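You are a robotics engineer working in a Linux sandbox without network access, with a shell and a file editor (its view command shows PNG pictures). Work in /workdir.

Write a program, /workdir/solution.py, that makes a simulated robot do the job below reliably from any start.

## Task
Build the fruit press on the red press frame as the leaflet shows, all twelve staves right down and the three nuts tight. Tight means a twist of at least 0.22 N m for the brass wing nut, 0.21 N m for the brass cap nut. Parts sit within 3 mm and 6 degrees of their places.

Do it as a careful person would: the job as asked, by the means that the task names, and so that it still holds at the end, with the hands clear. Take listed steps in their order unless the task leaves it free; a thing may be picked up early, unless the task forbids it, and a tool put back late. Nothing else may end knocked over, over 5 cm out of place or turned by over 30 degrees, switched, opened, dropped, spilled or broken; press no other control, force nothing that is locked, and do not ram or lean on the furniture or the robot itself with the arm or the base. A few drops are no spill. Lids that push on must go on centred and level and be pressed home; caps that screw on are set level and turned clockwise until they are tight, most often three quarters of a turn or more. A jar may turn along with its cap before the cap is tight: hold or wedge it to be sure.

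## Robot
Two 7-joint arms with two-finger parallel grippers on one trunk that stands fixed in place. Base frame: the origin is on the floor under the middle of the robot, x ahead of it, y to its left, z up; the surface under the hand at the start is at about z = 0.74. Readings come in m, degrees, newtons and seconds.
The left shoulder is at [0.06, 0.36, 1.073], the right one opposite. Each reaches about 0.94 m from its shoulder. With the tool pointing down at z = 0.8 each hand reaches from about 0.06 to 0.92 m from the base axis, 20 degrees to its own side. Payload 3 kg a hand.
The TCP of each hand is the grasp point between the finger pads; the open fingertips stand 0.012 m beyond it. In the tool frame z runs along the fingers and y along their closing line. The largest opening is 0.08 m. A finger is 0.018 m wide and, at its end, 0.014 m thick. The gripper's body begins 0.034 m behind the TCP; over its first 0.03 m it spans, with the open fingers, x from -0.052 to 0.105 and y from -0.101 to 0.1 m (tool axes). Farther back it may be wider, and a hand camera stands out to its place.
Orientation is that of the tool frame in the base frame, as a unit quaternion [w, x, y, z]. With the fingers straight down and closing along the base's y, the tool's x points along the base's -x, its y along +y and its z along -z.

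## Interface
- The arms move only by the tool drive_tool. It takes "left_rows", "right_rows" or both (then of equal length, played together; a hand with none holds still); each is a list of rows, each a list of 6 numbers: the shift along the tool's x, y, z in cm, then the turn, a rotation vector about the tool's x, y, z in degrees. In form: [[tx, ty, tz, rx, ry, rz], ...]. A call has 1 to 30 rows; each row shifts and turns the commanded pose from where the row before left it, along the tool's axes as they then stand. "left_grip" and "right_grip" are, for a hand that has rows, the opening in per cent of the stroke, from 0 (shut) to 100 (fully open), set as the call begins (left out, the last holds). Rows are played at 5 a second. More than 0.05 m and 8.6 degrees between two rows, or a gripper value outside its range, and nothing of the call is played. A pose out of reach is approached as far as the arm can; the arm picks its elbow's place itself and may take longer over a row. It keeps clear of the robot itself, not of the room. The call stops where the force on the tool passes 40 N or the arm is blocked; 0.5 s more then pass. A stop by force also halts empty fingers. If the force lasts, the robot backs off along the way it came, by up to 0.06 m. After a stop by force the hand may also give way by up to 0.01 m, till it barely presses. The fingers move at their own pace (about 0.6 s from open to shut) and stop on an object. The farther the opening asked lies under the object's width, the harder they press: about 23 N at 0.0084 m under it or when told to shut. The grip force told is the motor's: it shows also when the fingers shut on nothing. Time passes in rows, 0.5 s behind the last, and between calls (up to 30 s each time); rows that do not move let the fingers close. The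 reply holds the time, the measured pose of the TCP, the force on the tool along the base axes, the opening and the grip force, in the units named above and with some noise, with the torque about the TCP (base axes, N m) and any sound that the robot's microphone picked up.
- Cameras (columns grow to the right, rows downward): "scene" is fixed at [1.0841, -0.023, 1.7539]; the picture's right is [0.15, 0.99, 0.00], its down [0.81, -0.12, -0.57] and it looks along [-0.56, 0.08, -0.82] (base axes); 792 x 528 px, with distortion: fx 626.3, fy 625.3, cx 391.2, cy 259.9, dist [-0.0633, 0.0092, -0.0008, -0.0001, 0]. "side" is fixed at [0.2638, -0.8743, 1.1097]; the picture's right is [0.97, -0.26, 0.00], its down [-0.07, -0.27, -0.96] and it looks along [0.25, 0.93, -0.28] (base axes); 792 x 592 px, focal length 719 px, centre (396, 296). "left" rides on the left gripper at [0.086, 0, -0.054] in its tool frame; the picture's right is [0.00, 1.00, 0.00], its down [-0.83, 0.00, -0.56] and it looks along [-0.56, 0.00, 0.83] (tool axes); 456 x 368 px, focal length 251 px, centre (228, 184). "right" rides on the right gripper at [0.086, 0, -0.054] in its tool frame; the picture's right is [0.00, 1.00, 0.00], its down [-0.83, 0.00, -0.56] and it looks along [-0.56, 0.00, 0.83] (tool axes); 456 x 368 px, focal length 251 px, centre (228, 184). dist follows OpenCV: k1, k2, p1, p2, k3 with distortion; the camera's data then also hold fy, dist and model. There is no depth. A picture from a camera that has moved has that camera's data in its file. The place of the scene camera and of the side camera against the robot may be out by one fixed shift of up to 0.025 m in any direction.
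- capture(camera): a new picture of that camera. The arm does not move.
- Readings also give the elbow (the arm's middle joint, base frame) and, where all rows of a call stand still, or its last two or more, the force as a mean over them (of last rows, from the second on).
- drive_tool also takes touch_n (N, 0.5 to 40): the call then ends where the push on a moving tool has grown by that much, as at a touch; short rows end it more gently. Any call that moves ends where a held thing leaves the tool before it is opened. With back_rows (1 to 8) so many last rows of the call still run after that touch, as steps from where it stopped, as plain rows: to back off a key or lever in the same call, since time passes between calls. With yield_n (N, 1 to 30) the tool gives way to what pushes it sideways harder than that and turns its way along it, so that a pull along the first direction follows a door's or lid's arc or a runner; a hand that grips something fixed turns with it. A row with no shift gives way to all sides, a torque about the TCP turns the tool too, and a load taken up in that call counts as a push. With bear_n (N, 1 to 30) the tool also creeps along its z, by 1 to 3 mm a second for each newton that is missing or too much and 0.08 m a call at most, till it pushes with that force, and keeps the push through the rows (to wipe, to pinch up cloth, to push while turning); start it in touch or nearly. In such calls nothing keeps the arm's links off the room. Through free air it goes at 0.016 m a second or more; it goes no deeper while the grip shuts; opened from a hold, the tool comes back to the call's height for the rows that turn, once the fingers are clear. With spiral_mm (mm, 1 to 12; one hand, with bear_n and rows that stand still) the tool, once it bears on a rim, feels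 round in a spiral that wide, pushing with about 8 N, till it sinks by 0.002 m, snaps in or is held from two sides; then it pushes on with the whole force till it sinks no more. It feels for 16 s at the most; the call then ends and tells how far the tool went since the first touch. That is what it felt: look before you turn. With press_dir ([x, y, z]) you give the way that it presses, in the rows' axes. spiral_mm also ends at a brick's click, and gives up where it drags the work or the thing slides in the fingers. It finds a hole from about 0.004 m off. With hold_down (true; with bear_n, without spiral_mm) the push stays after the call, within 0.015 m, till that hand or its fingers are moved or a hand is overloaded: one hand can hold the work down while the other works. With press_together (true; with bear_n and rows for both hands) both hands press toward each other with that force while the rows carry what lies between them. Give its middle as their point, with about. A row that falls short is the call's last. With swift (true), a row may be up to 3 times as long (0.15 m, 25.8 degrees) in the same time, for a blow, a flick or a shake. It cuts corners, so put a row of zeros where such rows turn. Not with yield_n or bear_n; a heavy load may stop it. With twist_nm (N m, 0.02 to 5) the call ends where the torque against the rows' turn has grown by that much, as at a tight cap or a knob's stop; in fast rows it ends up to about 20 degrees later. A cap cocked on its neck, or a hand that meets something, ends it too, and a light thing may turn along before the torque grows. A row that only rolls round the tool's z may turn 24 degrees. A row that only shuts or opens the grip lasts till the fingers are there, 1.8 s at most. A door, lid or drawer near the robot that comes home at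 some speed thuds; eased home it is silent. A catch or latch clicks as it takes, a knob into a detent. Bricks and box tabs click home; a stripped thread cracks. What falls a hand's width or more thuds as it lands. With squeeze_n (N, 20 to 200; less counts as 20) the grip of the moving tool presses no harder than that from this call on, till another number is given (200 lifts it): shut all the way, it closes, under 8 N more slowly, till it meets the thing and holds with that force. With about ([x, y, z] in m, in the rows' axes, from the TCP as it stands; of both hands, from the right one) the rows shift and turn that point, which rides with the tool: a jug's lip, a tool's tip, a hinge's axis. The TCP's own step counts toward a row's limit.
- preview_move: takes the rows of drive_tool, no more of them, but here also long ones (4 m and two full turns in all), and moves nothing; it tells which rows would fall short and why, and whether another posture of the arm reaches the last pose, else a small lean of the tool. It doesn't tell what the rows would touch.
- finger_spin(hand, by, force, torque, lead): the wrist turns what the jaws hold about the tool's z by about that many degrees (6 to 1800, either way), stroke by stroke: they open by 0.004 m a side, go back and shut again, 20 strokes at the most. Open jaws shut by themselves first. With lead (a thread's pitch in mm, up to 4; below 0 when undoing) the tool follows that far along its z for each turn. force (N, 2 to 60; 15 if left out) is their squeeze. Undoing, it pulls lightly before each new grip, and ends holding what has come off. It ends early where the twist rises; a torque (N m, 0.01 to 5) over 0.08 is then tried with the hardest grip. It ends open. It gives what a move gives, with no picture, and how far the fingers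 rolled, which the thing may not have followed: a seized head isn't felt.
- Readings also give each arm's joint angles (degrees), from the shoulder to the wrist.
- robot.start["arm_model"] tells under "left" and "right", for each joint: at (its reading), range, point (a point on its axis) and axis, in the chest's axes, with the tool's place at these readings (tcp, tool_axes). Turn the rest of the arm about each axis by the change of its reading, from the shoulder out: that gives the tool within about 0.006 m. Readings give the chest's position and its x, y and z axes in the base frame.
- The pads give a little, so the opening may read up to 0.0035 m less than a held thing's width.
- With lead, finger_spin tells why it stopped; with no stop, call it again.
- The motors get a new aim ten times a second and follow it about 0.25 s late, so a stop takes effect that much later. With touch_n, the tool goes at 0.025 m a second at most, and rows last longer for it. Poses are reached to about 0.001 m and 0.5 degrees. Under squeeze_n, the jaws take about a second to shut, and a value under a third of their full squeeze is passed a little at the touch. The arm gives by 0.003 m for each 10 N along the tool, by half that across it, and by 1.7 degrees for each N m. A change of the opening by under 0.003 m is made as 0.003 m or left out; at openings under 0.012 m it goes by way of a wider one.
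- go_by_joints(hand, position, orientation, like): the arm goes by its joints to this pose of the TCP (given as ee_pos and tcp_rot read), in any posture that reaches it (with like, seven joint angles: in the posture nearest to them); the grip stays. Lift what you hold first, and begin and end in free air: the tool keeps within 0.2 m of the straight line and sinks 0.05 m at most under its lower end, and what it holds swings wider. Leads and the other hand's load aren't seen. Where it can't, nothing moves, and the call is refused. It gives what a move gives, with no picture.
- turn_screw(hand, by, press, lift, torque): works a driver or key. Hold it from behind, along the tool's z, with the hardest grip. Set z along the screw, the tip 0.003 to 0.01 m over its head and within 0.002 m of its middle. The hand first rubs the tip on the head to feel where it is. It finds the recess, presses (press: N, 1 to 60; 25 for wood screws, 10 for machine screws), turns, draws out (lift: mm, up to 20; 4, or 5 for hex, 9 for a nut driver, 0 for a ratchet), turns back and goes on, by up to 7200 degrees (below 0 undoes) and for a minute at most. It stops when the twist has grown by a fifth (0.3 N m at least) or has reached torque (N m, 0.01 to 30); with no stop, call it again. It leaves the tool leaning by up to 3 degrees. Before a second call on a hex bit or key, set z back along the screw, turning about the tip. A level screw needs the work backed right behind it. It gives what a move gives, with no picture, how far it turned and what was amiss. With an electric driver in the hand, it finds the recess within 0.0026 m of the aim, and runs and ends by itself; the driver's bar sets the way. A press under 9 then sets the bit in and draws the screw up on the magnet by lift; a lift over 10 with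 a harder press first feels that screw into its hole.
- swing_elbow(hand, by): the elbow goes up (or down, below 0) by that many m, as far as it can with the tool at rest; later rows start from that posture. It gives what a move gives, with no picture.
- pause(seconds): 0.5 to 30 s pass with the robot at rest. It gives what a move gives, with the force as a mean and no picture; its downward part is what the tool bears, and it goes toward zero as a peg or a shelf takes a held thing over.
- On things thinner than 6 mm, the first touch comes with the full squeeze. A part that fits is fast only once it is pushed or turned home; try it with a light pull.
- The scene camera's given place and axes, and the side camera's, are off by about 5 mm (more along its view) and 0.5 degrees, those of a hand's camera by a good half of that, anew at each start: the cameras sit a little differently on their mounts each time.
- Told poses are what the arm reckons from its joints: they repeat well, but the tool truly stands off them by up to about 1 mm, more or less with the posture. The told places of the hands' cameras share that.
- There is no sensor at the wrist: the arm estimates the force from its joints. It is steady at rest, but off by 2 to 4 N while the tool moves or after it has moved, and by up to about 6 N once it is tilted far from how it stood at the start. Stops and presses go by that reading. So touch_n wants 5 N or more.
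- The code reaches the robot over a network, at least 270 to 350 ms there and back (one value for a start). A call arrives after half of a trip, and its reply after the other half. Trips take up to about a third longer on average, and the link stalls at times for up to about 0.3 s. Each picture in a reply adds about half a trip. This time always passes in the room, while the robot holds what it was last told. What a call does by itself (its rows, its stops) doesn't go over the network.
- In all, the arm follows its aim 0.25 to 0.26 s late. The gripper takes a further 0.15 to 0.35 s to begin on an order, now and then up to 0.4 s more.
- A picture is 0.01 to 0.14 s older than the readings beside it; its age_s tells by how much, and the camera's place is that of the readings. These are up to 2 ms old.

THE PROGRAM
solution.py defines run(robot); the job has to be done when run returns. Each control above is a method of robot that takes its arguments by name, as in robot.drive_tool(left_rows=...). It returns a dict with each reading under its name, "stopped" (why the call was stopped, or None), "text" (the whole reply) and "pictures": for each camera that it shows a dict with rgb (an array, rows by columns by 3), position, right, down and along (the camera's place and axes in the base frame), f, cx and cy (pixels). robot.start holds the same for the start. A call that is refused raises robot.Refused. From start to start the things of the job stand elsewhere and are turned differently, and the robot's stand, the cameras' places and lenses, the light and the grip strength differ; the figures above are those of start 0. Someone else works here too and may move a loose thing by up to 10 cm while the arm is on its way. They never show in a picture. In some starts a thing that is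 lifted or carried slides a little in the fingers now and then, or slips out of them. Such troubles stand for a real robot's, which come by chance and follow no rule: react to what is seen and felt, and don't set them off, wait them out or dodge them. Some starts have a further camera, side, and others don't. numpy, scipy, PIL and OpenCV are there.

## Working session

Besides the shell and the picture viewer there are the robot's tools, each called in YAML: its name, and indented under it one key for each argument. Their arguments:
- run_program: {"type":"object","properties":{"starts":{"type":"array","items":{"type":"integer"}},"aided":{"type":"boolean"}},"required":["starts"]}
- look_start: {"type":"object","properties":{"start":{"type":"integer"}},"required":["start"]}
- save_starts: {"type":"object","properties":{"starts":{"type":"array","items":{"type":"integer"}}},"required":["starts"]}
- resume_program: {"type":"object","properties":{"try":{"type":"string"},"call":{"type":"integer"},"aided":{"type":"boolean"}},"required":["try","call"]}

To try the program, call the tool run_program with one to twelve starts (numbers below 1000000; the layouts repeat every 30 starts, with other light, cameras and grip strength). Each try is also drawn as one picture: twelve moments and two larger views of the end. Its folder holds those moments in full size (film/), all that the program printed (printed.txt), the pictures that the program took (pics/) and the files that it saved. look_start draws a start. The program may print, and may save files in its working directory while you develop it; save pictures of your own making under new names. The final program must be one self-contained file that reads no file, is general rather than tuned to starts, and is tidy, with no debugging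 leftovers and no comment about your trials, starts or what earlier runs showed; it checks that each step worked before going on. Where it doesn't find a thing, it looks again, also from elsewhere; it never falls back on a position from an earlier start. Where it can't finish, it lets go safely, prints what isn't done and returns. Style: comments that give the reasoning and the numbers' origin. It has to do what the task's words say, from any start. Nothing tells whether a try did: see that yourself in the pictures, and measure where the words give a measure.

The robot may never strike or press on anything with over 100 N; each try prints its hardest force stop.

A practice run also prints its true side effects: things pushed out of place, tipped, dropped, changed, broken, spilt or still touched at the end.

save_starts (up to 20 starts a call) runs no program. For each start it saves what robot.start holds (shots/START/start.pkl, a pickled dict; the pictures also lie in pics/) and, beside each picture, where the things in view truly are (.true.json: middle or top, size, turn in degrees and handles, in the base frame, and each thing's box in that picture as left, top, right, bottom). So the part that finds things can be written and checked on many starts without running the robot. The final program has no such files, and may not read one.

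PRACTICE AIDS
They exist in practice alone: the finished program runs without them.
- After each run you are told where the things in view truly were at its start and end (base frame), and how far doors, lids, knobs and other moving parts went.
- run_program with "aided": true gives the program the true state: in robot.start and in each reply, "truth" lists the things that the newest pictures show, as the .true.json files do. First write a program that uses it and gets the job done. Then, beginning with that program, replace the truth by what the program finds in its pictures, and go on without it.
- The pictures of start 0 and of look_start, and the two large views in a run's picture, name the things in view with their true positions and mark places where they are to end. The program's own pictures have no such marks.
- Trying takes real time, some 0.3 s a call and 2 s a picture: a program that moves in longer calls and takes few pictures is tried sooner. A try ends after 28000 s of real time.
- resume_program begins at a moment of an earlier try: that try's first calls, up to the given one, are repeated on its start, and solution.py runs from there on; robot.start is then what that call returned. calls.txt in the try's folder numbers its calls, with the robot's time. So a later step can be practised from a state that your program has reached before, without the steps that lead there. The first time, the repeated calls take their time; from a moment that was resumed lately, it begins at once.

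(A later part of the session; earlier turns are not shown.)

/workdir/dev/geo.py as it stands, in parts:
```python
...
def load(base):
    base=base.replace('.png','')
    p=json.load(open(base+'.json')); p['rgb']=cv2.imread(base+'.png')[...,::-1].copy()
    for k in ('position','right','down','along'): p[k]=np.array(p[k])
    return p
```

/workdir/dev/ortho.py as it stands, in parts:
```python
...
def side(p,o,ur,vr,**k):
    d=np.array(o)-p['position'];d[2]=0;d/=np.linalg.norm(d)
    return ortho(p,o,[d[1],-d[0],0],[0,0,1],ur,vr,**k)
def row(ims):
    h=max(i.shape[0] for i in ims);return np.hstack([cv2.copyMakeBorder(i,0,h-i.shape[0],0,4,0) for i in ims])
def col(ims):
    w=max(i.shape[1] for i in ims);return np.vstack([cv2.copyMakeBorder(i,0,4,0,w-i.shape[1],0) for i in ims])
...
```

View /workdir/v/a.png

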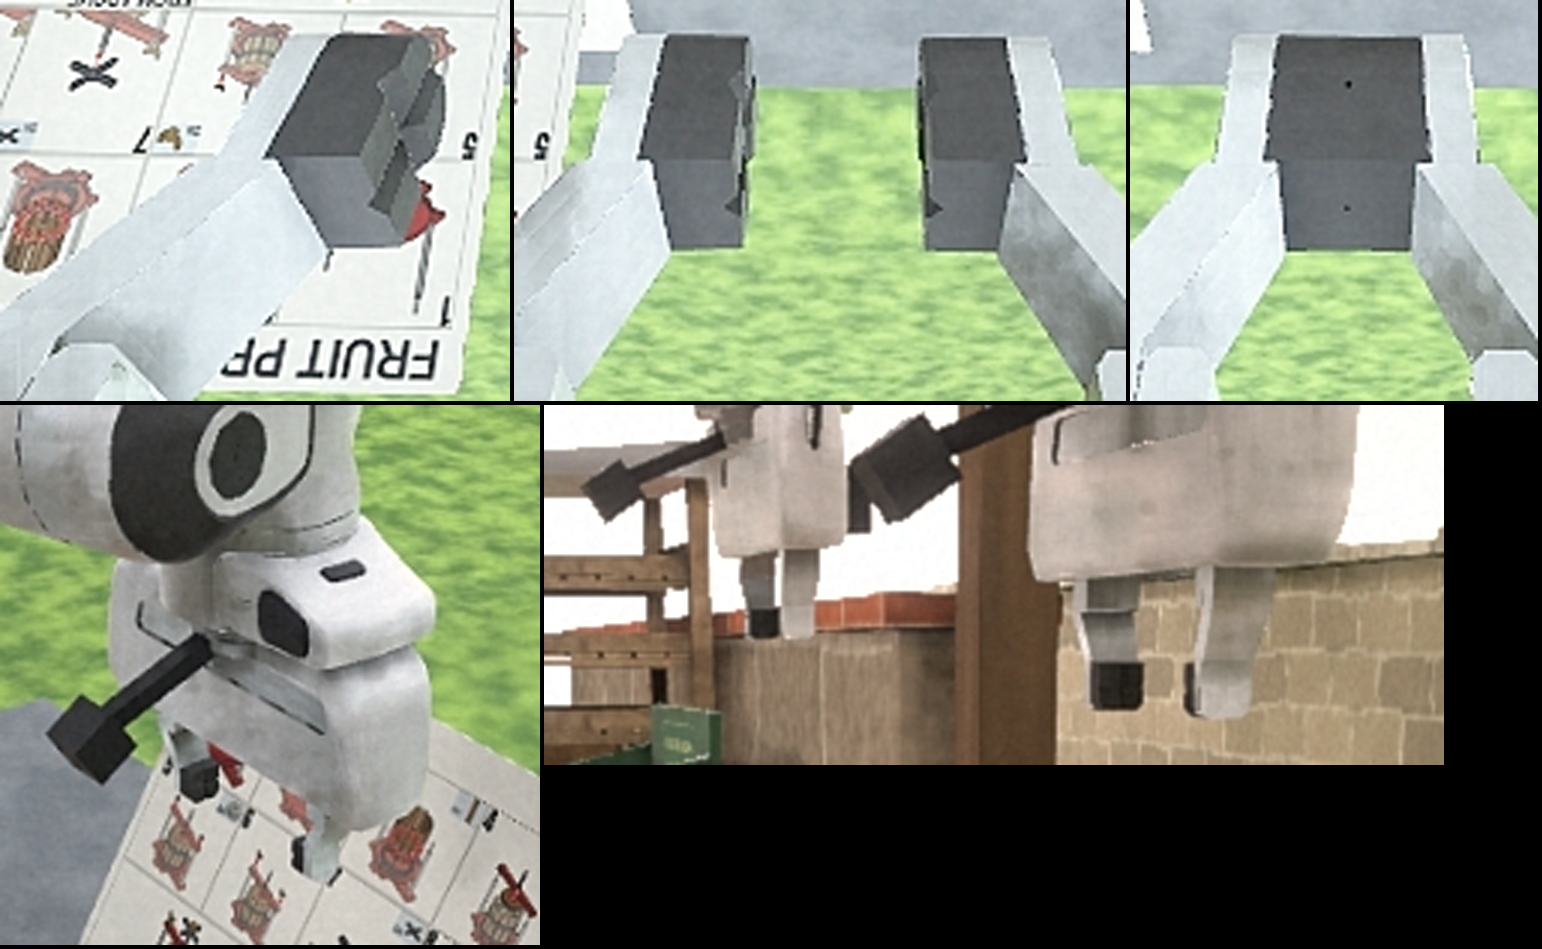

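```bash
mkdir -p /workdir/src; cd /workdir/src; cat > a_geometry.py <<'E'
import itertools

import cv2
import numpy as np
from scipy import ndimage
from scipy.spatial.transform import Rotation

MM = 0.001
X, Y, Z = np.eye(3)


# --------------------------------------------------------------------------
# Poses are 4 x 4 matrices; lengths are in metres and angles in degrees.
# --------------------------------------------------------------------------

def shift(x=0.0, y=0.0, z=0.0):
    pose = np.eye(4)
    pose[:3, 3] = x, y, z
    return pose


def turn(rotvec):
    pose = np.eye(4)
    pose[:3, :3] = Rotation.from_rotvec(np.asarray(rotvec, float), degrees=True).as_matrix()
    return pose


def flat(x, y, z, yaw=0.0):
    """An upright pose."""
    return shift(x, y, z) @ turn(Z * yaw)


def from_axes(x_axis, y_axis, z_axis, origin):
    u, _, v = np.linalg.svd(np.column_stack([x_axis, y_axis, z_axis]))
    pose = shift(*origin)
    pose[:3, :3] = u @ v
    return pose


def nudge(six):
    """A small pose from three shifts in mm and three turns in degrees."""
    return shift(*(np.asarray(six[:3]) * MM)) @ turn(six[3:6])


def inv(pose):
    out = np.eye(4)
    out[:3, :3] = pose[:3, :3].T
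    out[:3, 3] = -out[:3, :3] @ pose[:3, 3]
    return out


def apply(pose, points):
    return np.asarray(points, float) @ pose[:3, :3].T + pose[:3, 3]


def place_of(pose):
    return pose[:3, 3].copy()


def rotvec_of(pose):
    return Rotation.from_matrix(pose[:3, :3]).as_rotvec(degrees=True)


def yaw_of(pose):
    return float(np.degrees(np.arctan2(pose[1, 0], pose[0, 0])))


def tilt_of(pose):
    return float(np.degrees(np.arccos(np.clip(pose[2, 2], -1, 1))))


def wrap(angle, period=360.0):
    return (angle + period / 2) % period - period / 2


def norm(vector):
    return float(np.linalg.norm(vector))


def unit(vector):
    return np.asarray(vector, float) / norm(vector)


def polygon(radius, corners, start=0.0):
    angles = np.radians(start + np.arange(corners) * 360.0 / corners)
    return radius * np.column_stack([np.cos(angles), np.sin(angles)])


class Shape:
    """A part's model, built in mm: the edges that a picture shows of it, and
    the convex solids that hide edges behind them."""

    def __init__(self, step):
        self.step = step
        self.points = np.zeros((0, 3))
        self.tangents = np.zeros((0, 3))
        self.rods = []
        self.solids = []

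    def _add(self, points, tangents, at):
        self.points = np.vstack([self.points, apply(at, points * MM)])
        self.tangents = np.vstack([self.tangents, tangents @ at[:3, :3].T])

    def line(self, a, b, at=np.eye(4)):
        a, b = np.asarray(a, float), np.asarray(b, float)
        count = max(1, int(norm(b - a) / self.step + 0.37))
        share = (np.arange(count)[:, None] + 0.5) / count
        self._add(a + share * (b - a), np.tile(unit(b - a), (count, 1)), at)

    def loop(self, outline, z, at=np.eye(4)):
        for a, b in zip(outline, np.roll(outline, -1, axis=0)):
            self.line([*a, z], [*b, z], at)

    def circle(self, radius, z, at=np.eye(4)):
        ring = polygon(1.0, max(12, int(6.3 * radius / self.step + 0.37)), 5.0)
        zero = np.zeros((len(ring), 1))
        self._add(np.hstack([ring * radius, zero + z]),
                  np.hstack([-ring[:, 1:], ring[:, :1], zero]), at)

    def solid(self, outline, low, high, at=np.eye(4)):
        """A prism over a convex, anticlockwise outline, as planes n.p <= d."""
        outline = np.asarray(outline, float)
        sides = np.roll(outline, -1, axis=0) - outline
        normals = np.column_stack([sides[:, 1], -sides[:, 0], 0 * sides[:, 0]])
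        normals /= np.linalg.norm(normals, axis=1, keepdims=True)
        offsets = np.r_[np.sum(normals[:, :2] * outline, axis=1), high, -low] * MM
        normals = np.vstack([normals, Z, -Z]) @ at[:3, :3].T
        corners = np.vstack([np.column_stack([outline, np.full(len(outline), z)])
                             for z in (low, high)])
        self.solids.append((normals, offsets + normals @ at[:3, 3], apply(at, corners * MM)))

    def prism(self, outline, low, high, at=np.eye(4), edges="top side foot"):
        self.solid(outline, low, high, at)
        if "top" in edges:
            self.loop(outline, high, at)
        if "foot" in edges:
            self.loop(outline, low, at)
        if "side" in edges:
            for corner in outline:
                self.line([*corner, low], [*corner, high], at)

    def box(self, x, y, z, at=np.eye(4), edges="top side foot"):
        self.prism(rectangle(x, y), *z, at, edges)

    def rod(self, radius, low, high, at=np.eye(4), edges="top side foot"):
        """A cylinder; its outline depends on where it is seen from."""
        self.solid(polygon(radius * 0.985, 16), low, high, at)
        if "top" in edges:
            self.circle(radius, high, at)
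        if "foot" in edges:
            self.circle(radius, low, at)
        if "side" in edges:
            count = max(2, int((high - low) / self.step + 0.37))
            heights = low + (np.arange(count) + 0.5) / count * (high - low)
            self.rods.append((at, radius * MM, heights * MM))

    def edges_from(self, eye):
        """Points and directions of all edges, seen from eye (in the part's frame)."""
        points, tangents = [self.points], [self.tangents]
        for at, radius, heights in self.rods:
            ex, ey, _ = apply(inv(at), eye)
            spread = np.arccos(min(1.0, radius / max(np.hypot(ex, ey), 1e-9)))
            for angle in np.arctan2(ey, ex) + np.array([spread, -spread]):
                foot = radius * np.array([np.cos(angle), np.sin(angle), 0.0])
                points.append(apply(at, foot + heights[:, None] * Z))
                tangents.append(np.tile(at[:3, 2], (len(heights), 1)))
        return np.vstack(points), np.vstack(tangents)

    def hides(self, points, eye, grow=-0.15 * MM):
        """Which points have one of the solids between them and the eye."""
        hidden = np.zeros(len(points), bool)
        rays = eye - points
        for normals, offsets, _ in self.solids:
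            rate = rays @ normals.T
            room = offsets + grow - points @ normals.T
            share = room / np.where(np.abs(rate) < 1e-12, 1e-12, rate)
            enter = np.where(rate <= -1e-12, share, 0.0).max(axis=1)
            leave = np.where(rate > -1e-12, share, 1.0).min(axis=1)
            hidden |= leave > enter
        return hidden

    def corners(self):
        return np.vstack([corners for _, _, corners in self.solids])


def rectangle(x, y):
    return np.array([(x[0], y[0]), (x[1], y[0]), (x[1], y[1]), (x[0], y[1])], float)


def both(half):
    return -half, half


def at_mm(x=0.0, y=0.0, z=0.0):
    return shift(x * MM, y * MM, z * MM)
E
cd ../dev; cat > sfit.py <<'E'
"""dev: fit shape parameters + poses + hand-eye to pictures"""
import sys; sys.path.insert(0,'/workdir/src')
from a_geometry import *
import geo,glob
from ortho import row,col,A,B
class V:
    def __init__(s,f,gap=0.08):
        p=geo.load(f);s.name=f.split('/')[-1][:5];s.hand='left' if 'left' in f else 'right';s.gap=gap
        s.T=from_axes(p['right'],p['down'],p['along'],p['position']);s.rgb=p['rgb'];s.img=cv2.GaussianBlur(p['rgb'].astype('f4'),(0,0),0.6)
def pix(P): return P[...,:2]/P[...,2:]*251.1+[227.5,183.5]
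def search(img,uv,n,W,thr=3.0):
    s=np.arange(-W-1,W+1.01,0.5);t=np.stack([-n[:,1],n[:,0]],1);prof=0
    for k in (-1,0,1):
        q=(uv[:,None]+s[None,:,None]*n[:,None]+k*t[:,None]).astype('f4')
        prof=prof+cv2.remap(img,q[...,0],q[...,1],cv2.INTER_CUBIC,borderMode=cv2.BORDER_REPLICATE)/3
    g=np.linalg.norm(prof[:,2:]-prof[:,:-2],axis=2);s=s[1:-1]
    a,b,c=g[:,:-2],g[:,1:-1],g[:,2:];pk=(b>=a)&(b>c)&(b>thr)
    d=s[1:-1]+0.25*(a-c)/np.minimum(a-2*b+c,-1e-6)*pk
    sc=np.where(pk,np.sqrt(b)*np.exp(-0.5*(d/(W*0.6))**2),0);j=sc.argmax(1);i=np.arange(len(uv))
    return d[i,j],np.where(sc[i,j]>0,b[i,j],0)
def fingermask(uv,gap=.08):
    return (uv[:,1]>240)&(np.abs(uv[:,0]-227.5)>gap*750)
def fit(scene,x0,sig,radii=(5,3,2,2,1.5),mask=True,verbose=True):
    """scene(x)->list of (view,[(shape,T_cam_obj,measure)])"""
    keys=[k for k in x0 if sig.get(k,0)>0];x=dict(x0)
    for W in radii:
        S=scene(x);data=[]
        for vi,(v,items) in enumerate(S):
            for k,(sh,T,meas) in enumerate(items):
                if not meas: continue
                P,D=sh.edges_from(inv(T)[:3,3]);Pc=apply(T,P);ok=Pc[:,2]>0.02;uv=pix(Pc)
                ok&=(uv[:,0]>4)&(uv[:,0]<451)&(uv[:,1]>4)&(uv[:,1]<363)
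                if mask and meas!='finger': ok&=~fingermask(uv,v.gap)
                idx=np.flatnonzero(ok)
                for sh2,T2,_ in items:
                    if len(idx): idx=idx[~sh2.hides(apply(inv(T2),Pc[idx]),inv(T2)[:3,3])]
                if not len(idx): continue
                t=pix(apply(T,P[idx]+D[idx]*1e-4))-uv[idx];t/=np.linalg.norm(t,axis=1,keepdims=True)+1e-12;n=np.c_[t[:,1],-t[:,0]]
                d,g=search(v.img,uv[idx],n,W);data.append((vi,k,idx,n,np.sum(uv[idx]*n,1)+d,np.minimum(g/15,1)))
        def res(x):
            S=scene(x);out=[]
            for vi,k,idx,n,tg,w in data:
                sh,T,_=S[vi][1][k];P,_=sh.edges_from(inv(T)[:3,3]);out.append(np.sum(pix(apply(T,P[idx]))*n,1)-tg)
            return np.concatenate(out)
        w0=np.concatenate([d[5] for d in data]);r=res(x)
        J=np.stack([(res({**x,k:x[k]+1e-4})-r)/1e-4 for k in keys],1);dx=np.zeros(len(keys));pr=np.array([1/sig[k]**2 for k in keys]);off=np.array([x[k]-x0[k] for k in keys])
        for it in range(8):
            e=r+J@dx;w=w0/(1+(e/(0.25*W))**2)/0.5**2;H=(J*w[:,None]).T@J+np.diag(pr)
            dx=-np.linalg.solve(H,(J*w[:,None]).T@r+pr*off)
        for k,d in zip(keys,dx): x[k]+=d
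    e=r+J@dx;sd=dict(zip(keys,np.sqrt(np.diag(np.linalg.inv(H)))))
    if verbose: print('n',len(e),'inl',(np.abs(e[w0>0.3])<0.7).mean().round(2),'mad',np.median(np.abs(e[w0>0.3])).round(2));print({k:(round(float(x[k]),2),round(float(sd[k]),2)) for k in keys if not k.startswith('_')})
    return x
def draw(S,box=None,scale=3,centre=None,size=(120,120),gamma=1.0):
    ims=[]
    for v,items in S:
        c=pix(apply(items[0][1],np.array(centre)*MM)) if centre is not None else np.array(box,float)
        o=np.round(c-np.array(size)/2)
        im=cv2.warpAffine(v.rgb[...,::-1].copy(),np.array([[scale,0,-o[0]*scale],[0,scale,-o[1]*scale]],float),(int(size[0]*scale),int(size[1]*scale)),flags=cv2.INTER_CUBIC)
        im=(255*(im/255.)**gamma).astype('u1')
        for sh,T,meas in items:
            if not meas: continue
            P,D=sh.edges_from(inv(T)[:3,3]);Pc=apply(T,P);ok=Pc[:,2]>.02
            for sh2,T2,_ in items: ok&=~sh2.hides(apply(inv(T2),Pc),inv(T2)[:3,3])
            for q in (pix(Pc[ok])-o)*scale:
                if np.abs(q).max()<5000: cv2.circle(im,tuple(int(a) for a in np.round(q*8)),9,(0,255,0),-1,cv2.LINE_AA,3)
        cv2.putText(im,v.name,(2,14),0,.5,(0,255,255),1);ims.append(im)
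    return ims
def grid(ims,n): return col([row(ims[k:k+n]) for k in range(0,len(ims),n)])
def he(x,h): return nudge([x[f'{h[0]}{i}'] for i in range(6)])
def cam(x,v):
    T=v.T@he(x,v.hand)
    if '_'+v.name+'0' in x: T=shift(*[x['_'+v.name+str(i)]*MM for i in range(3)])@T
    return T
HE0={**{f'l{i}':a for i,a in enumerate([1.25,-2.7,-1.5,-.31,-.28,-.125])},**{f'r{i}':a for i,a in enumerate([-.9,.55,-7,.18,.26,.237])}}
E
cat > f1.py <<'E'
from sfit import *
from functools import lru_cache
import json
@lru_cache(None)
def frame(ro,ri,zr,zf,zb,py,pr,ps,pt,sr,px,pinr,pint,fx,fy,fz):
    s=Shape(5)
    s.solid(polygon(ro,32),zb,zf);s.circle(ro,zr);s.circle(ri,zr);s.circle(ri,zf);s.circle(ro,zb)
    for k in range(24): s.solid(rectangle((ri+.2,ro-1.0),both(13.4)),zb,zr,turn(Z*15*k))
    for g in (-1,1):
        a=at_mm(0,g*py);s.rod(pr,fz,ps,a,'top side');s.rod(sr,ps,pt,a,'top side')
        s.rod(pinr,zf,pint,at_mm(g*px),'side');s.circle(2,pint+2.5,at_mm(g*px))
    s.box(both(fx),both(fy),(0,fz),edges='top')
    return s
FK='ro ri zr zf zb py pr ps pt sr px pinr pint fx fy fz'.split()
x0=dict(zip(FK,[103,100,51,42,36,125,8,184,217,4,87,4,54,22,145,12]),**HE0,cx=0,cy=0,cyaw=0)
R=sorted(glob.glob(A+'*_right.png'))[1:13];L=sorted(glob.glob(A+'*_left.png'))[1:8]
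vs=[V(f) for f in R+L]
def scene(x): return [(v,[(frame(*[x[k] for k in FK]),inv(cam(x,v))@flat(.5+x['cx']*MM,-.05+x['cy']*MM,.74,x['cyaw']),True)]) for v in vs]
if __name__=='__main__':
    sig={k:3 for k in FK};sig.update({k:(2 if int(k[1])<3 else .3) for k in HE0},cx=2,cy=2,cyaw=.5)
    x=fit(scene,x0,sig,(5,4,3,2,2,1.5))
    for v in vs:
        for i in range(3): x['_'+v.name+str(i)]=0;sig['_'+v.name+str(i)]=.3
    x=fit(scene,x,sig,(2,1.5));json.dump(x,open('f1.json','w'))
    print([np.round([x['_'+v.name+str(i)] for i in range(3)],1).tolist() for v in vs])
    S=scene(x);cv2.imwrite('../v/a.png',grid(draw([S[i] for i in (1,3,7,10)],box=(228,160),size=(400,260),scale=2),2))
E
time python3 f1.py
```

```text
n 10427 inl 0.89 mad 0.23
{'ro': (100.63, 0.02), 'ri': (100.62, 0.02), 'zr': (55.68, 0.06), 'zf': (45.13, 0.06), 'zb': (29.39, 0.23), 'py': (124.96, 0.03), 'pr': (7.86, 0.02), 'ps': (182.27, 0.08), 'pt': (216.97, 0.06), 'sr': (3.07, 0.02), 'px': (85.96, 0.06), 'pinr': (3.99, 0.06), 'pint': (56.41, 0.12), 'fx': (24.88, 0.05), 'fy': (146.41, 0.08), 'fz': (8.7, 0.17), 'l0': (1.31, 0.08), 'l1': (-1.97, 0.11), 'l2': (-0.04, 0.08), 'l3': (-0.18, 0.02), 'l4': (-0.25, 0.01), 'l5': (-0.26, 0.02), 'r0': (-1.56, 0.04), 'r1': (0.45, 0.04), 'r2': (-6.88, 0.06), 'r3': (0.26, 0.01), 'r4': (0.24, 0.01), 'r5': (0.2, 0.01), 'cx': (0.33, 0.01), 'cy': (-0.32, 0.02), 'cyaw': (0.07, 0.01)}
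n 10490 inl 0.9 mad 0.13
{'ro': (100.62, 0.08), 'ri': (100.61, 0.08), 'zr': (55.58, 0.28), 'zf': (45.04, 0.28), 'zb': (29.08, 0.36), 'py': (124.99, 0.1), 'pr': (7.84, 0.02), 'ps': (182.05, 0.27), 'pt': (216.76, 0.27), 'sr': (3.01, 0.02), 'px': (85.96, 0.08), 'pinr': (4.03, 0.06), 'pint': (56.32, 0.3), 'fx': (24.94, 0.06), 'fy': (146.48, 0.13), 'fz': (8.42, 0.33), 'l0': (1.44, 0.16), 'l1': (-2.49, 0.2), 'l2': (0.14, 0.32), 'l3': (-0.25, 0.02), 'l4': (-0.27, 0.02), 'l5': (-0.28, 0.03), 'r0': (-1.77, 0.13), 'r1': (0.24, 0.19), 'r2': (-6.74, 0.27), 'r3': (0.23, 0.02), 'r4': (0.29, 0.02), 'r5': (0.17, 0.02), 'cx': (0.27, 0.09), 'cy': (-0.35, 0.09), 'cyaw': (0.12, 0.03)}
[[-0.1, -0.1, 0.1], [0.4, -0.3, -0.1], [0.0, -0.4, 0.1], [-0.1, -0.2, -0.2], [-0.5, -0.5, -0.2], [-0.1, -0.3, 0.1], [-0.1, -0.4, 0.3], [0.3, -0.1, -0.1], [-0.1, 0.1, -0.0], [0.2, 0.1, -0.0], [0.1, 0.3, 0.1], [-0.1, 0.1, 0.1], [0.3, 0.3, 0.2], [0.0, 0.1, -0.4], [-0.2, 0.4, -0.0], [-0.4, 0.4, -0.0], [0.0, 0.2, 0.1], [0.3, 0.2, 0.1], [0.0, 0.4, -0.1]]
real	0m6.255s
user	0m6.544s
sys	0m0.292s
```

View /workdir/v/a.png

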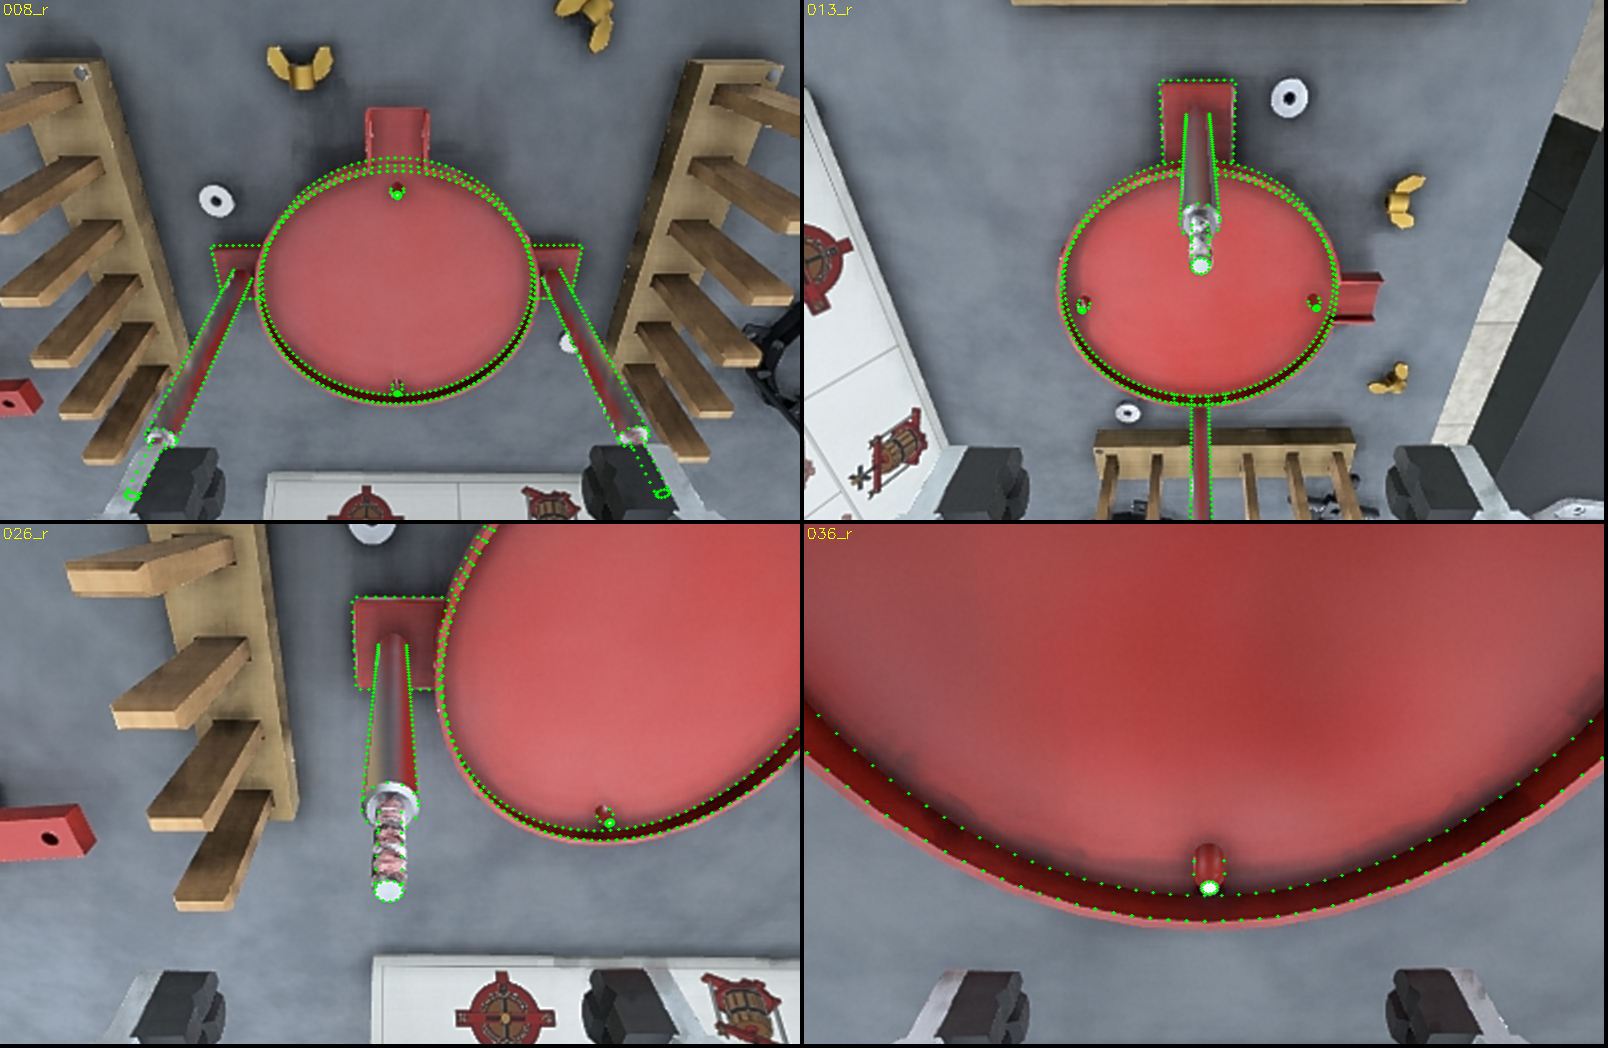

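```bash
cd /workdir/dev; cat > f2.py <<'E'
from f1 import *
@lru_cache(None)
def racks(rx0,rx1,ry,rz):
    s=Shape(6)
    for g in (-1,1): s.box((rx0,rx1),both(ry),(0,rz),at_mm(0,g*215),'top side')
    return s
@lru_cache(None)
def stave(w,t,top,cw,ct,ch):
    s=Shape(6);s.box(both(t),both(w),(24,top-ch),edges='side');s.box(both(t-ct),both(w-cw),(top-ch,top),edges='top');return s
@lru_cache(None)
def pads(gap,hx,z0,z1,yi,yb,yb1,yo,yo1,zb):
    s=Shape(1.2)
    for g in (-1,1):
        y=lambda a:g*(gap/2+a)
        s.line((hx,y(yi+2.5),z0),(hx,y(yb-.5),z0))       # near upper edge
        s.line((-hx,y(yi+2.5),zb),(-hx,y(yb-1.5),zb))     # far upper edge
        s.line((hx,y(yb),z0+1),(hx,y(yb1),z1-3))       # pad / finger joint
        s.line((hx,y(yo),z0+1),(hx,y(yo1),z1-3))       # finger back
        s.line((hx-1.2,y(yi+3),z1),(hx-1.2,y(yo1-1),z1))     # tip
    return s
PK='hx z0 z1 yi yb yb1 yo yo1 zb'.split()
MOUNT={'left':from_axes([-.0022*-1,1,-.0002],[-.8265,.0017,-.5629],[-.5629,.0014,.8265],[.0859,-.0006,-.0546]),'right':from_axes([.0023,1,-.0006],np.cross([-.5627,.0018,.8267],[.0023,1,-.0006]),[-.5627,.0018,.8267],[.0857,-.0002,-.0541])}
fv=[V(B+f'{n:03d}_{h}.png',g) for n,h,g in [(67,'left',.08),(68,'right',.08),(72,'left',.06),(73,'right',.06),(76,'left',.04),(77,'right',.04),(81,'left',.0199),(82,'right',.0199)]]
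def scene2(x):
    S=[]
    for v in vs:
        T=inv(cam(x,v))@flat(.5+x['cx']*MM,-.05+x['cy']*MM,.74,x['cyaw'])
        st=stave(*[x[k] for k in 'w t top cw ct ch'.split()])
        S.append((v,[(frame(*[x[k] for k in FK]),T,True),(racks(x['rx0'],x['rx1'],x['ry'],x['rz']),T,True)]+[(st,T@at_mm(-140+46*k,g*215),True) for k in range(6) for g in(-1,1)]))
    return S+fscene(x)
def fscene(x): return [(v,[(pads(v.gap*1000,*[x[k] for k in PK]),inv(MOUNT[v.hand]@he(x,v.hand)),'finger')]) for v in fv]
if __name__=='__main__':
    x=json.load(open('f1.json'));x.update(ro=104,rx0=-163,rx1=113,ry=22,rz=24,w=13,t=5,top=124,cw=1.5,ct=.5,ch=3,hx=8.7,z0=-6.5,z1=11.5,yi=-1,yb=7.5,yb1=7.5,yo=12.5,yo1=12,zb=-6.5)
    x=fit(fscene,x,{k:2 for k in PK if k not in('yi','hx')},(5,4,3,2))
    sig={k:3 for k in FK+PK+'rx0 rx1 ry rz w t cw ct ch'.split()};sig.update({k:(2 if int(k[1])<3 else .3) for k in HE0},cx=2,cy=2,cyaw=.5,yi=0,hx=0.1,ro=.01)
    x=fit(scene2,x,sig,(5,3,2))
    sig.update({k:.3 for k in x if k[0]=='_'},ro=2)
    x=fit(scene2,x,sig,(1.5,1.5));json.dump(x,open('f2.json','w'))
    S=scene2(x);cv2.imwrite('../v/a.png',col([row(draw([S[i] for i in (7,8)],box=(150,120),size=(260,220),scale=3)),row(draw([S[-8],S[-7]],box=(110,290),size=(100,90),scale=4)+draw([S[-2]],box=(228,290),size=(140,90),scale=4))]))
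E
time python3 f2.py
```

```text
n 640 inl 0.55 mad 0.6
{'zb': (-5.32, 0.03), 'z0': (-5.14, 0.03), 'z1': (10.78, 0.03), 'yb': (9.08, 0.05), 'yb1': (9.07, 0.05), 'yo': (13.92, 0.05), 'yo1': (13.94, 0.05)}
n 19518 inl 0.9 mad 0.16
{'ro': (103.99, 0.01), 'ri': (100.68, 0.02), 'zr': (55.61, 0.04), 'zf': (45.0, 0.05), 'zb': (-5.95, 0.05), 'py': (124.98, 0.02), 'pr': (7.82, 0.01), 'ps': (182.16, 0.07), 'pt': (216.91, 0.05), 'sr': (3.07, 0.02), 'px': (86.0, 0.05), 'pinr': (3.88, 0.07), 'pint': (56.34, 0.1), 'fx': (24.94, 0.05), 'fy': (146.55, 0.07), 'fz': (8.48, 0.16), 'l0': (2.1, 0.02), 'l1': (-1.95, 0.04), 'l2': (-0.29, 0.03), 'l3': (-0.17, 0.01), 'l4': (-0.37, 0.0), 'l5': (-0.29, 0.01), 'r0': (-1.59, 0.02), 'r1': (0.34, 0.03), 'r2': (-6.85, 0.03), 'r3': (0.25, 0.01), 'r4': (0.26, 0.0), 'r5': (0.18, 0.01), 'cx': (0.33, 0.01), 'cy': (-0.32, 0.01), 'cyaw': (0.1, 0.0), 'rx0': (-156.9, 0.06), 'rx1': (106.98, 0.08), 'ry': (25.0, 0.02), 'rz': (23.56, 0.04), 'w': (12.95, 0.01), 't': (4.97, 0.01), 'cw': (1.83, 0.05), 'ct': (1.8, 0.03), 'ch': (3.0, 3.0), 'hx': (8.42, 0.07), 'z0': (-5.58, 0.06), 'z1': (10.44, 0.07), 'yb': (9.34, 0.05), 'yb1': (9.31, 0.05), 'yo': (14.26, 0.05), 'yo1': (14.17, 0.05)}
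n 19562 inl 0.92 mad 0.13
{'ro': (103.97, 0.02), 'ri': (100.64, 0.02), 'zr': (55.91, 0.05), 'zf': (45.22, 0.06), 'zb': (-5.95, 0.11), 'py': (125.04, 0.02), 'pr': (7.85, 0.01), 'ps': (182.26, 0.08), 'pt': (216.94, 0.06), 'sr': (3.02, 0.02), 'px': (86.06, 0.05), 'pinr': (4.05, 0.06), 'pint': (56.4, 0.11), 'fx': (24.97, 0.06), 'fy': (146.56, 0.08), 'fz': (8.53, 0.18), 'l0': (2.09, 0.03), 'l1': (-2.11, 0.08), 'l2': (-0.35, 0.08), 'l3': (-0.23, 0.01), 'l4': (-0.31, 0.01), 'l5': (-0.27, 0.01), 'r0': (-1.55, 0.03), 'r1': (0.15, 0.08), 'r2': (-6.95, 0.08), 'r3': (0.23, 0.01), 'r4': (0.28, 0.01), 'r5': (0.19, 0.01), 'cx': (0.29, 0.08), 'cy': (-0.18, 0.07), 'cyaw': (0.1, 0.02), 'rx0': (-156.91, 0.06), 'rx1': (107.01, 0.09), 'ry': (25.0, 0.02), 'rz': (23.67, 0.06), 'w': (12.94, 0.02), 't': (4.97, 0.01), 'cw': (1.86, 0.05), 'ct': (1.82, 0.03), 'ch': (3.0, 3.0), 'hx': (8.33, 0.08), 'z0': (-5.46, 0.1), 'z1': (10.58, 0.1), 'yb': (9.45, 0.05), 'yb1': (9.42, 0.05), 'yo': (14.4, 0.05), 'yo1': (14.3, 0.06)}
real	0m10.976s
user	0m11.304s
sys	0m0.278s
```

View /workdir/v/a.png

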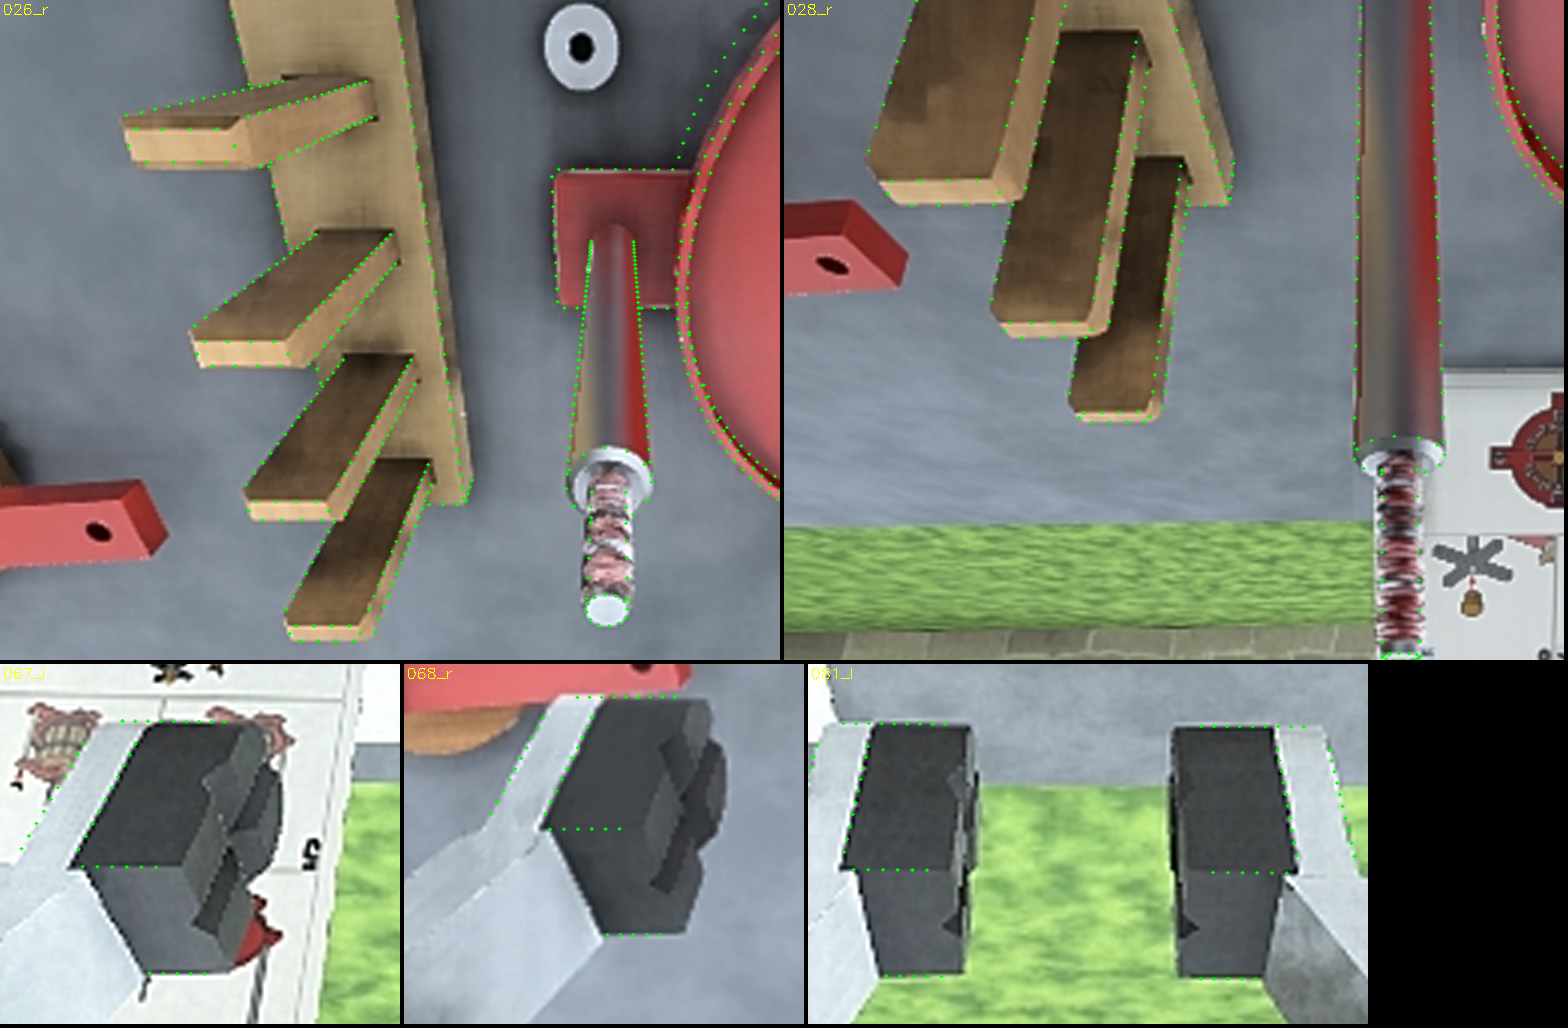

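```bash
cd /workdir/dev; cat > f3.py <<'E'
from f2 import *
import pickle
@lru_cache(None)
def pads(gap,hx,z0,z1,yb,yb1,yo,yo1,zq,xo):
    s=Shape(1.0)
    for g in (-1,1):
        y=lambda a:g*(gap/2+a)
        s.line((hx,y(2),z0),(hx,y(8),z0))       # near upper edge
        s.line((-hx,y(2),zq),(-hx,y(7),zq))     # far upper edge
        s.line((hx,y(yb),-4.5),(hx,y(yb1),7.5))       # pad / finger joint
        s.line((xo,y(yo),-4.5),(xo,y(yo1),7.5))       # finger back
        s.line((hx-1.2,y(1.5),z1),(hx-1.2,y(8),z1))     # tip
    return s
PK='hx z0 z1 yb yb1 yo yo1 zq xo'.split()
def fscene(x): return [(v,[(pads(v.gap*1000,*[x[k] for k in PK]),inv(MOUNT[v.hand]@he(x,v.hand)),'finger')]) for v in fv]
x=json.load(open('f2.json'));x.update(zq=-5.9,xo=8.4,l0=1.4,hx=8.7)
sig={k:2 for k in PK};sig.update({f'{h}{i}':.5 for h in 'lr' for i in range(3)},hx=0)
x=fit(fscene,x,sig,(4,3,2,1.5,1.5));json.dump(x,open('f3.json','w'))
S=fscene(x);cv2.imwrite('../v/a.png',grid(draw([S[0],S[1]],box=(110,290),size=(100,80),scale=4)+draw([S[0],S[1]],box=(346,290),size=(100,80),scale=4),4))
E
python3 f3.py
```

```text
n 656 inl 0.97 mad 0.14
{'l0': (2.11, 0.02), 'l1': (-2.46, 0.21), 'l2': (-0.57, 0.29), 'r0': (-1.55, 0.02), 'r1': (-0.23, 0.21), 'r2': (-7.26, 0.29), 'z0': (-5.39, 0.34), 'z1': (10.58, 0.35), 'yb': (9.48, 0.05), 'yb1': (9.46, 0.05), 'yo': (14.4, 0.07), 'yo1': (14.31, 0.07), 'zq': (-5.52, 0.34), 'xo': (8.79, 0.16)}
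```

View /workdir/v/a.png

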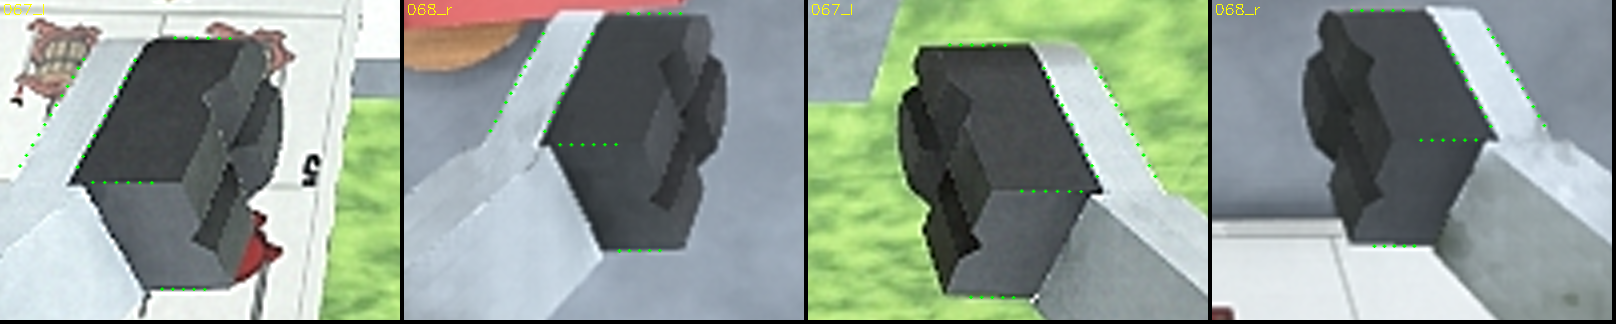

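```bash
cd /workdir/dev
python3 - <<'E'
from ortho import *
g=lambda f,x,y,w,h,s:cv2.resize((255*np.clip(cv2.imread(A+f)[y:y+h,x:x+w]/150.,0,1)**0.7).astype('u1'),None,fx=s,fy=s,interpolation=cv2.INTER_CUBIC)
cv2.imwrite('../v/a.png',col([row([g('093_left.png',105,30,250,230,3.3),g('105_left.png',150,140,200,100,3.8)]),row([g('100_left.png',130,0,200,200,3.3),g('090_left.png',105,150,250,140,3.6)])]))
E
```

```text
(no output)
```

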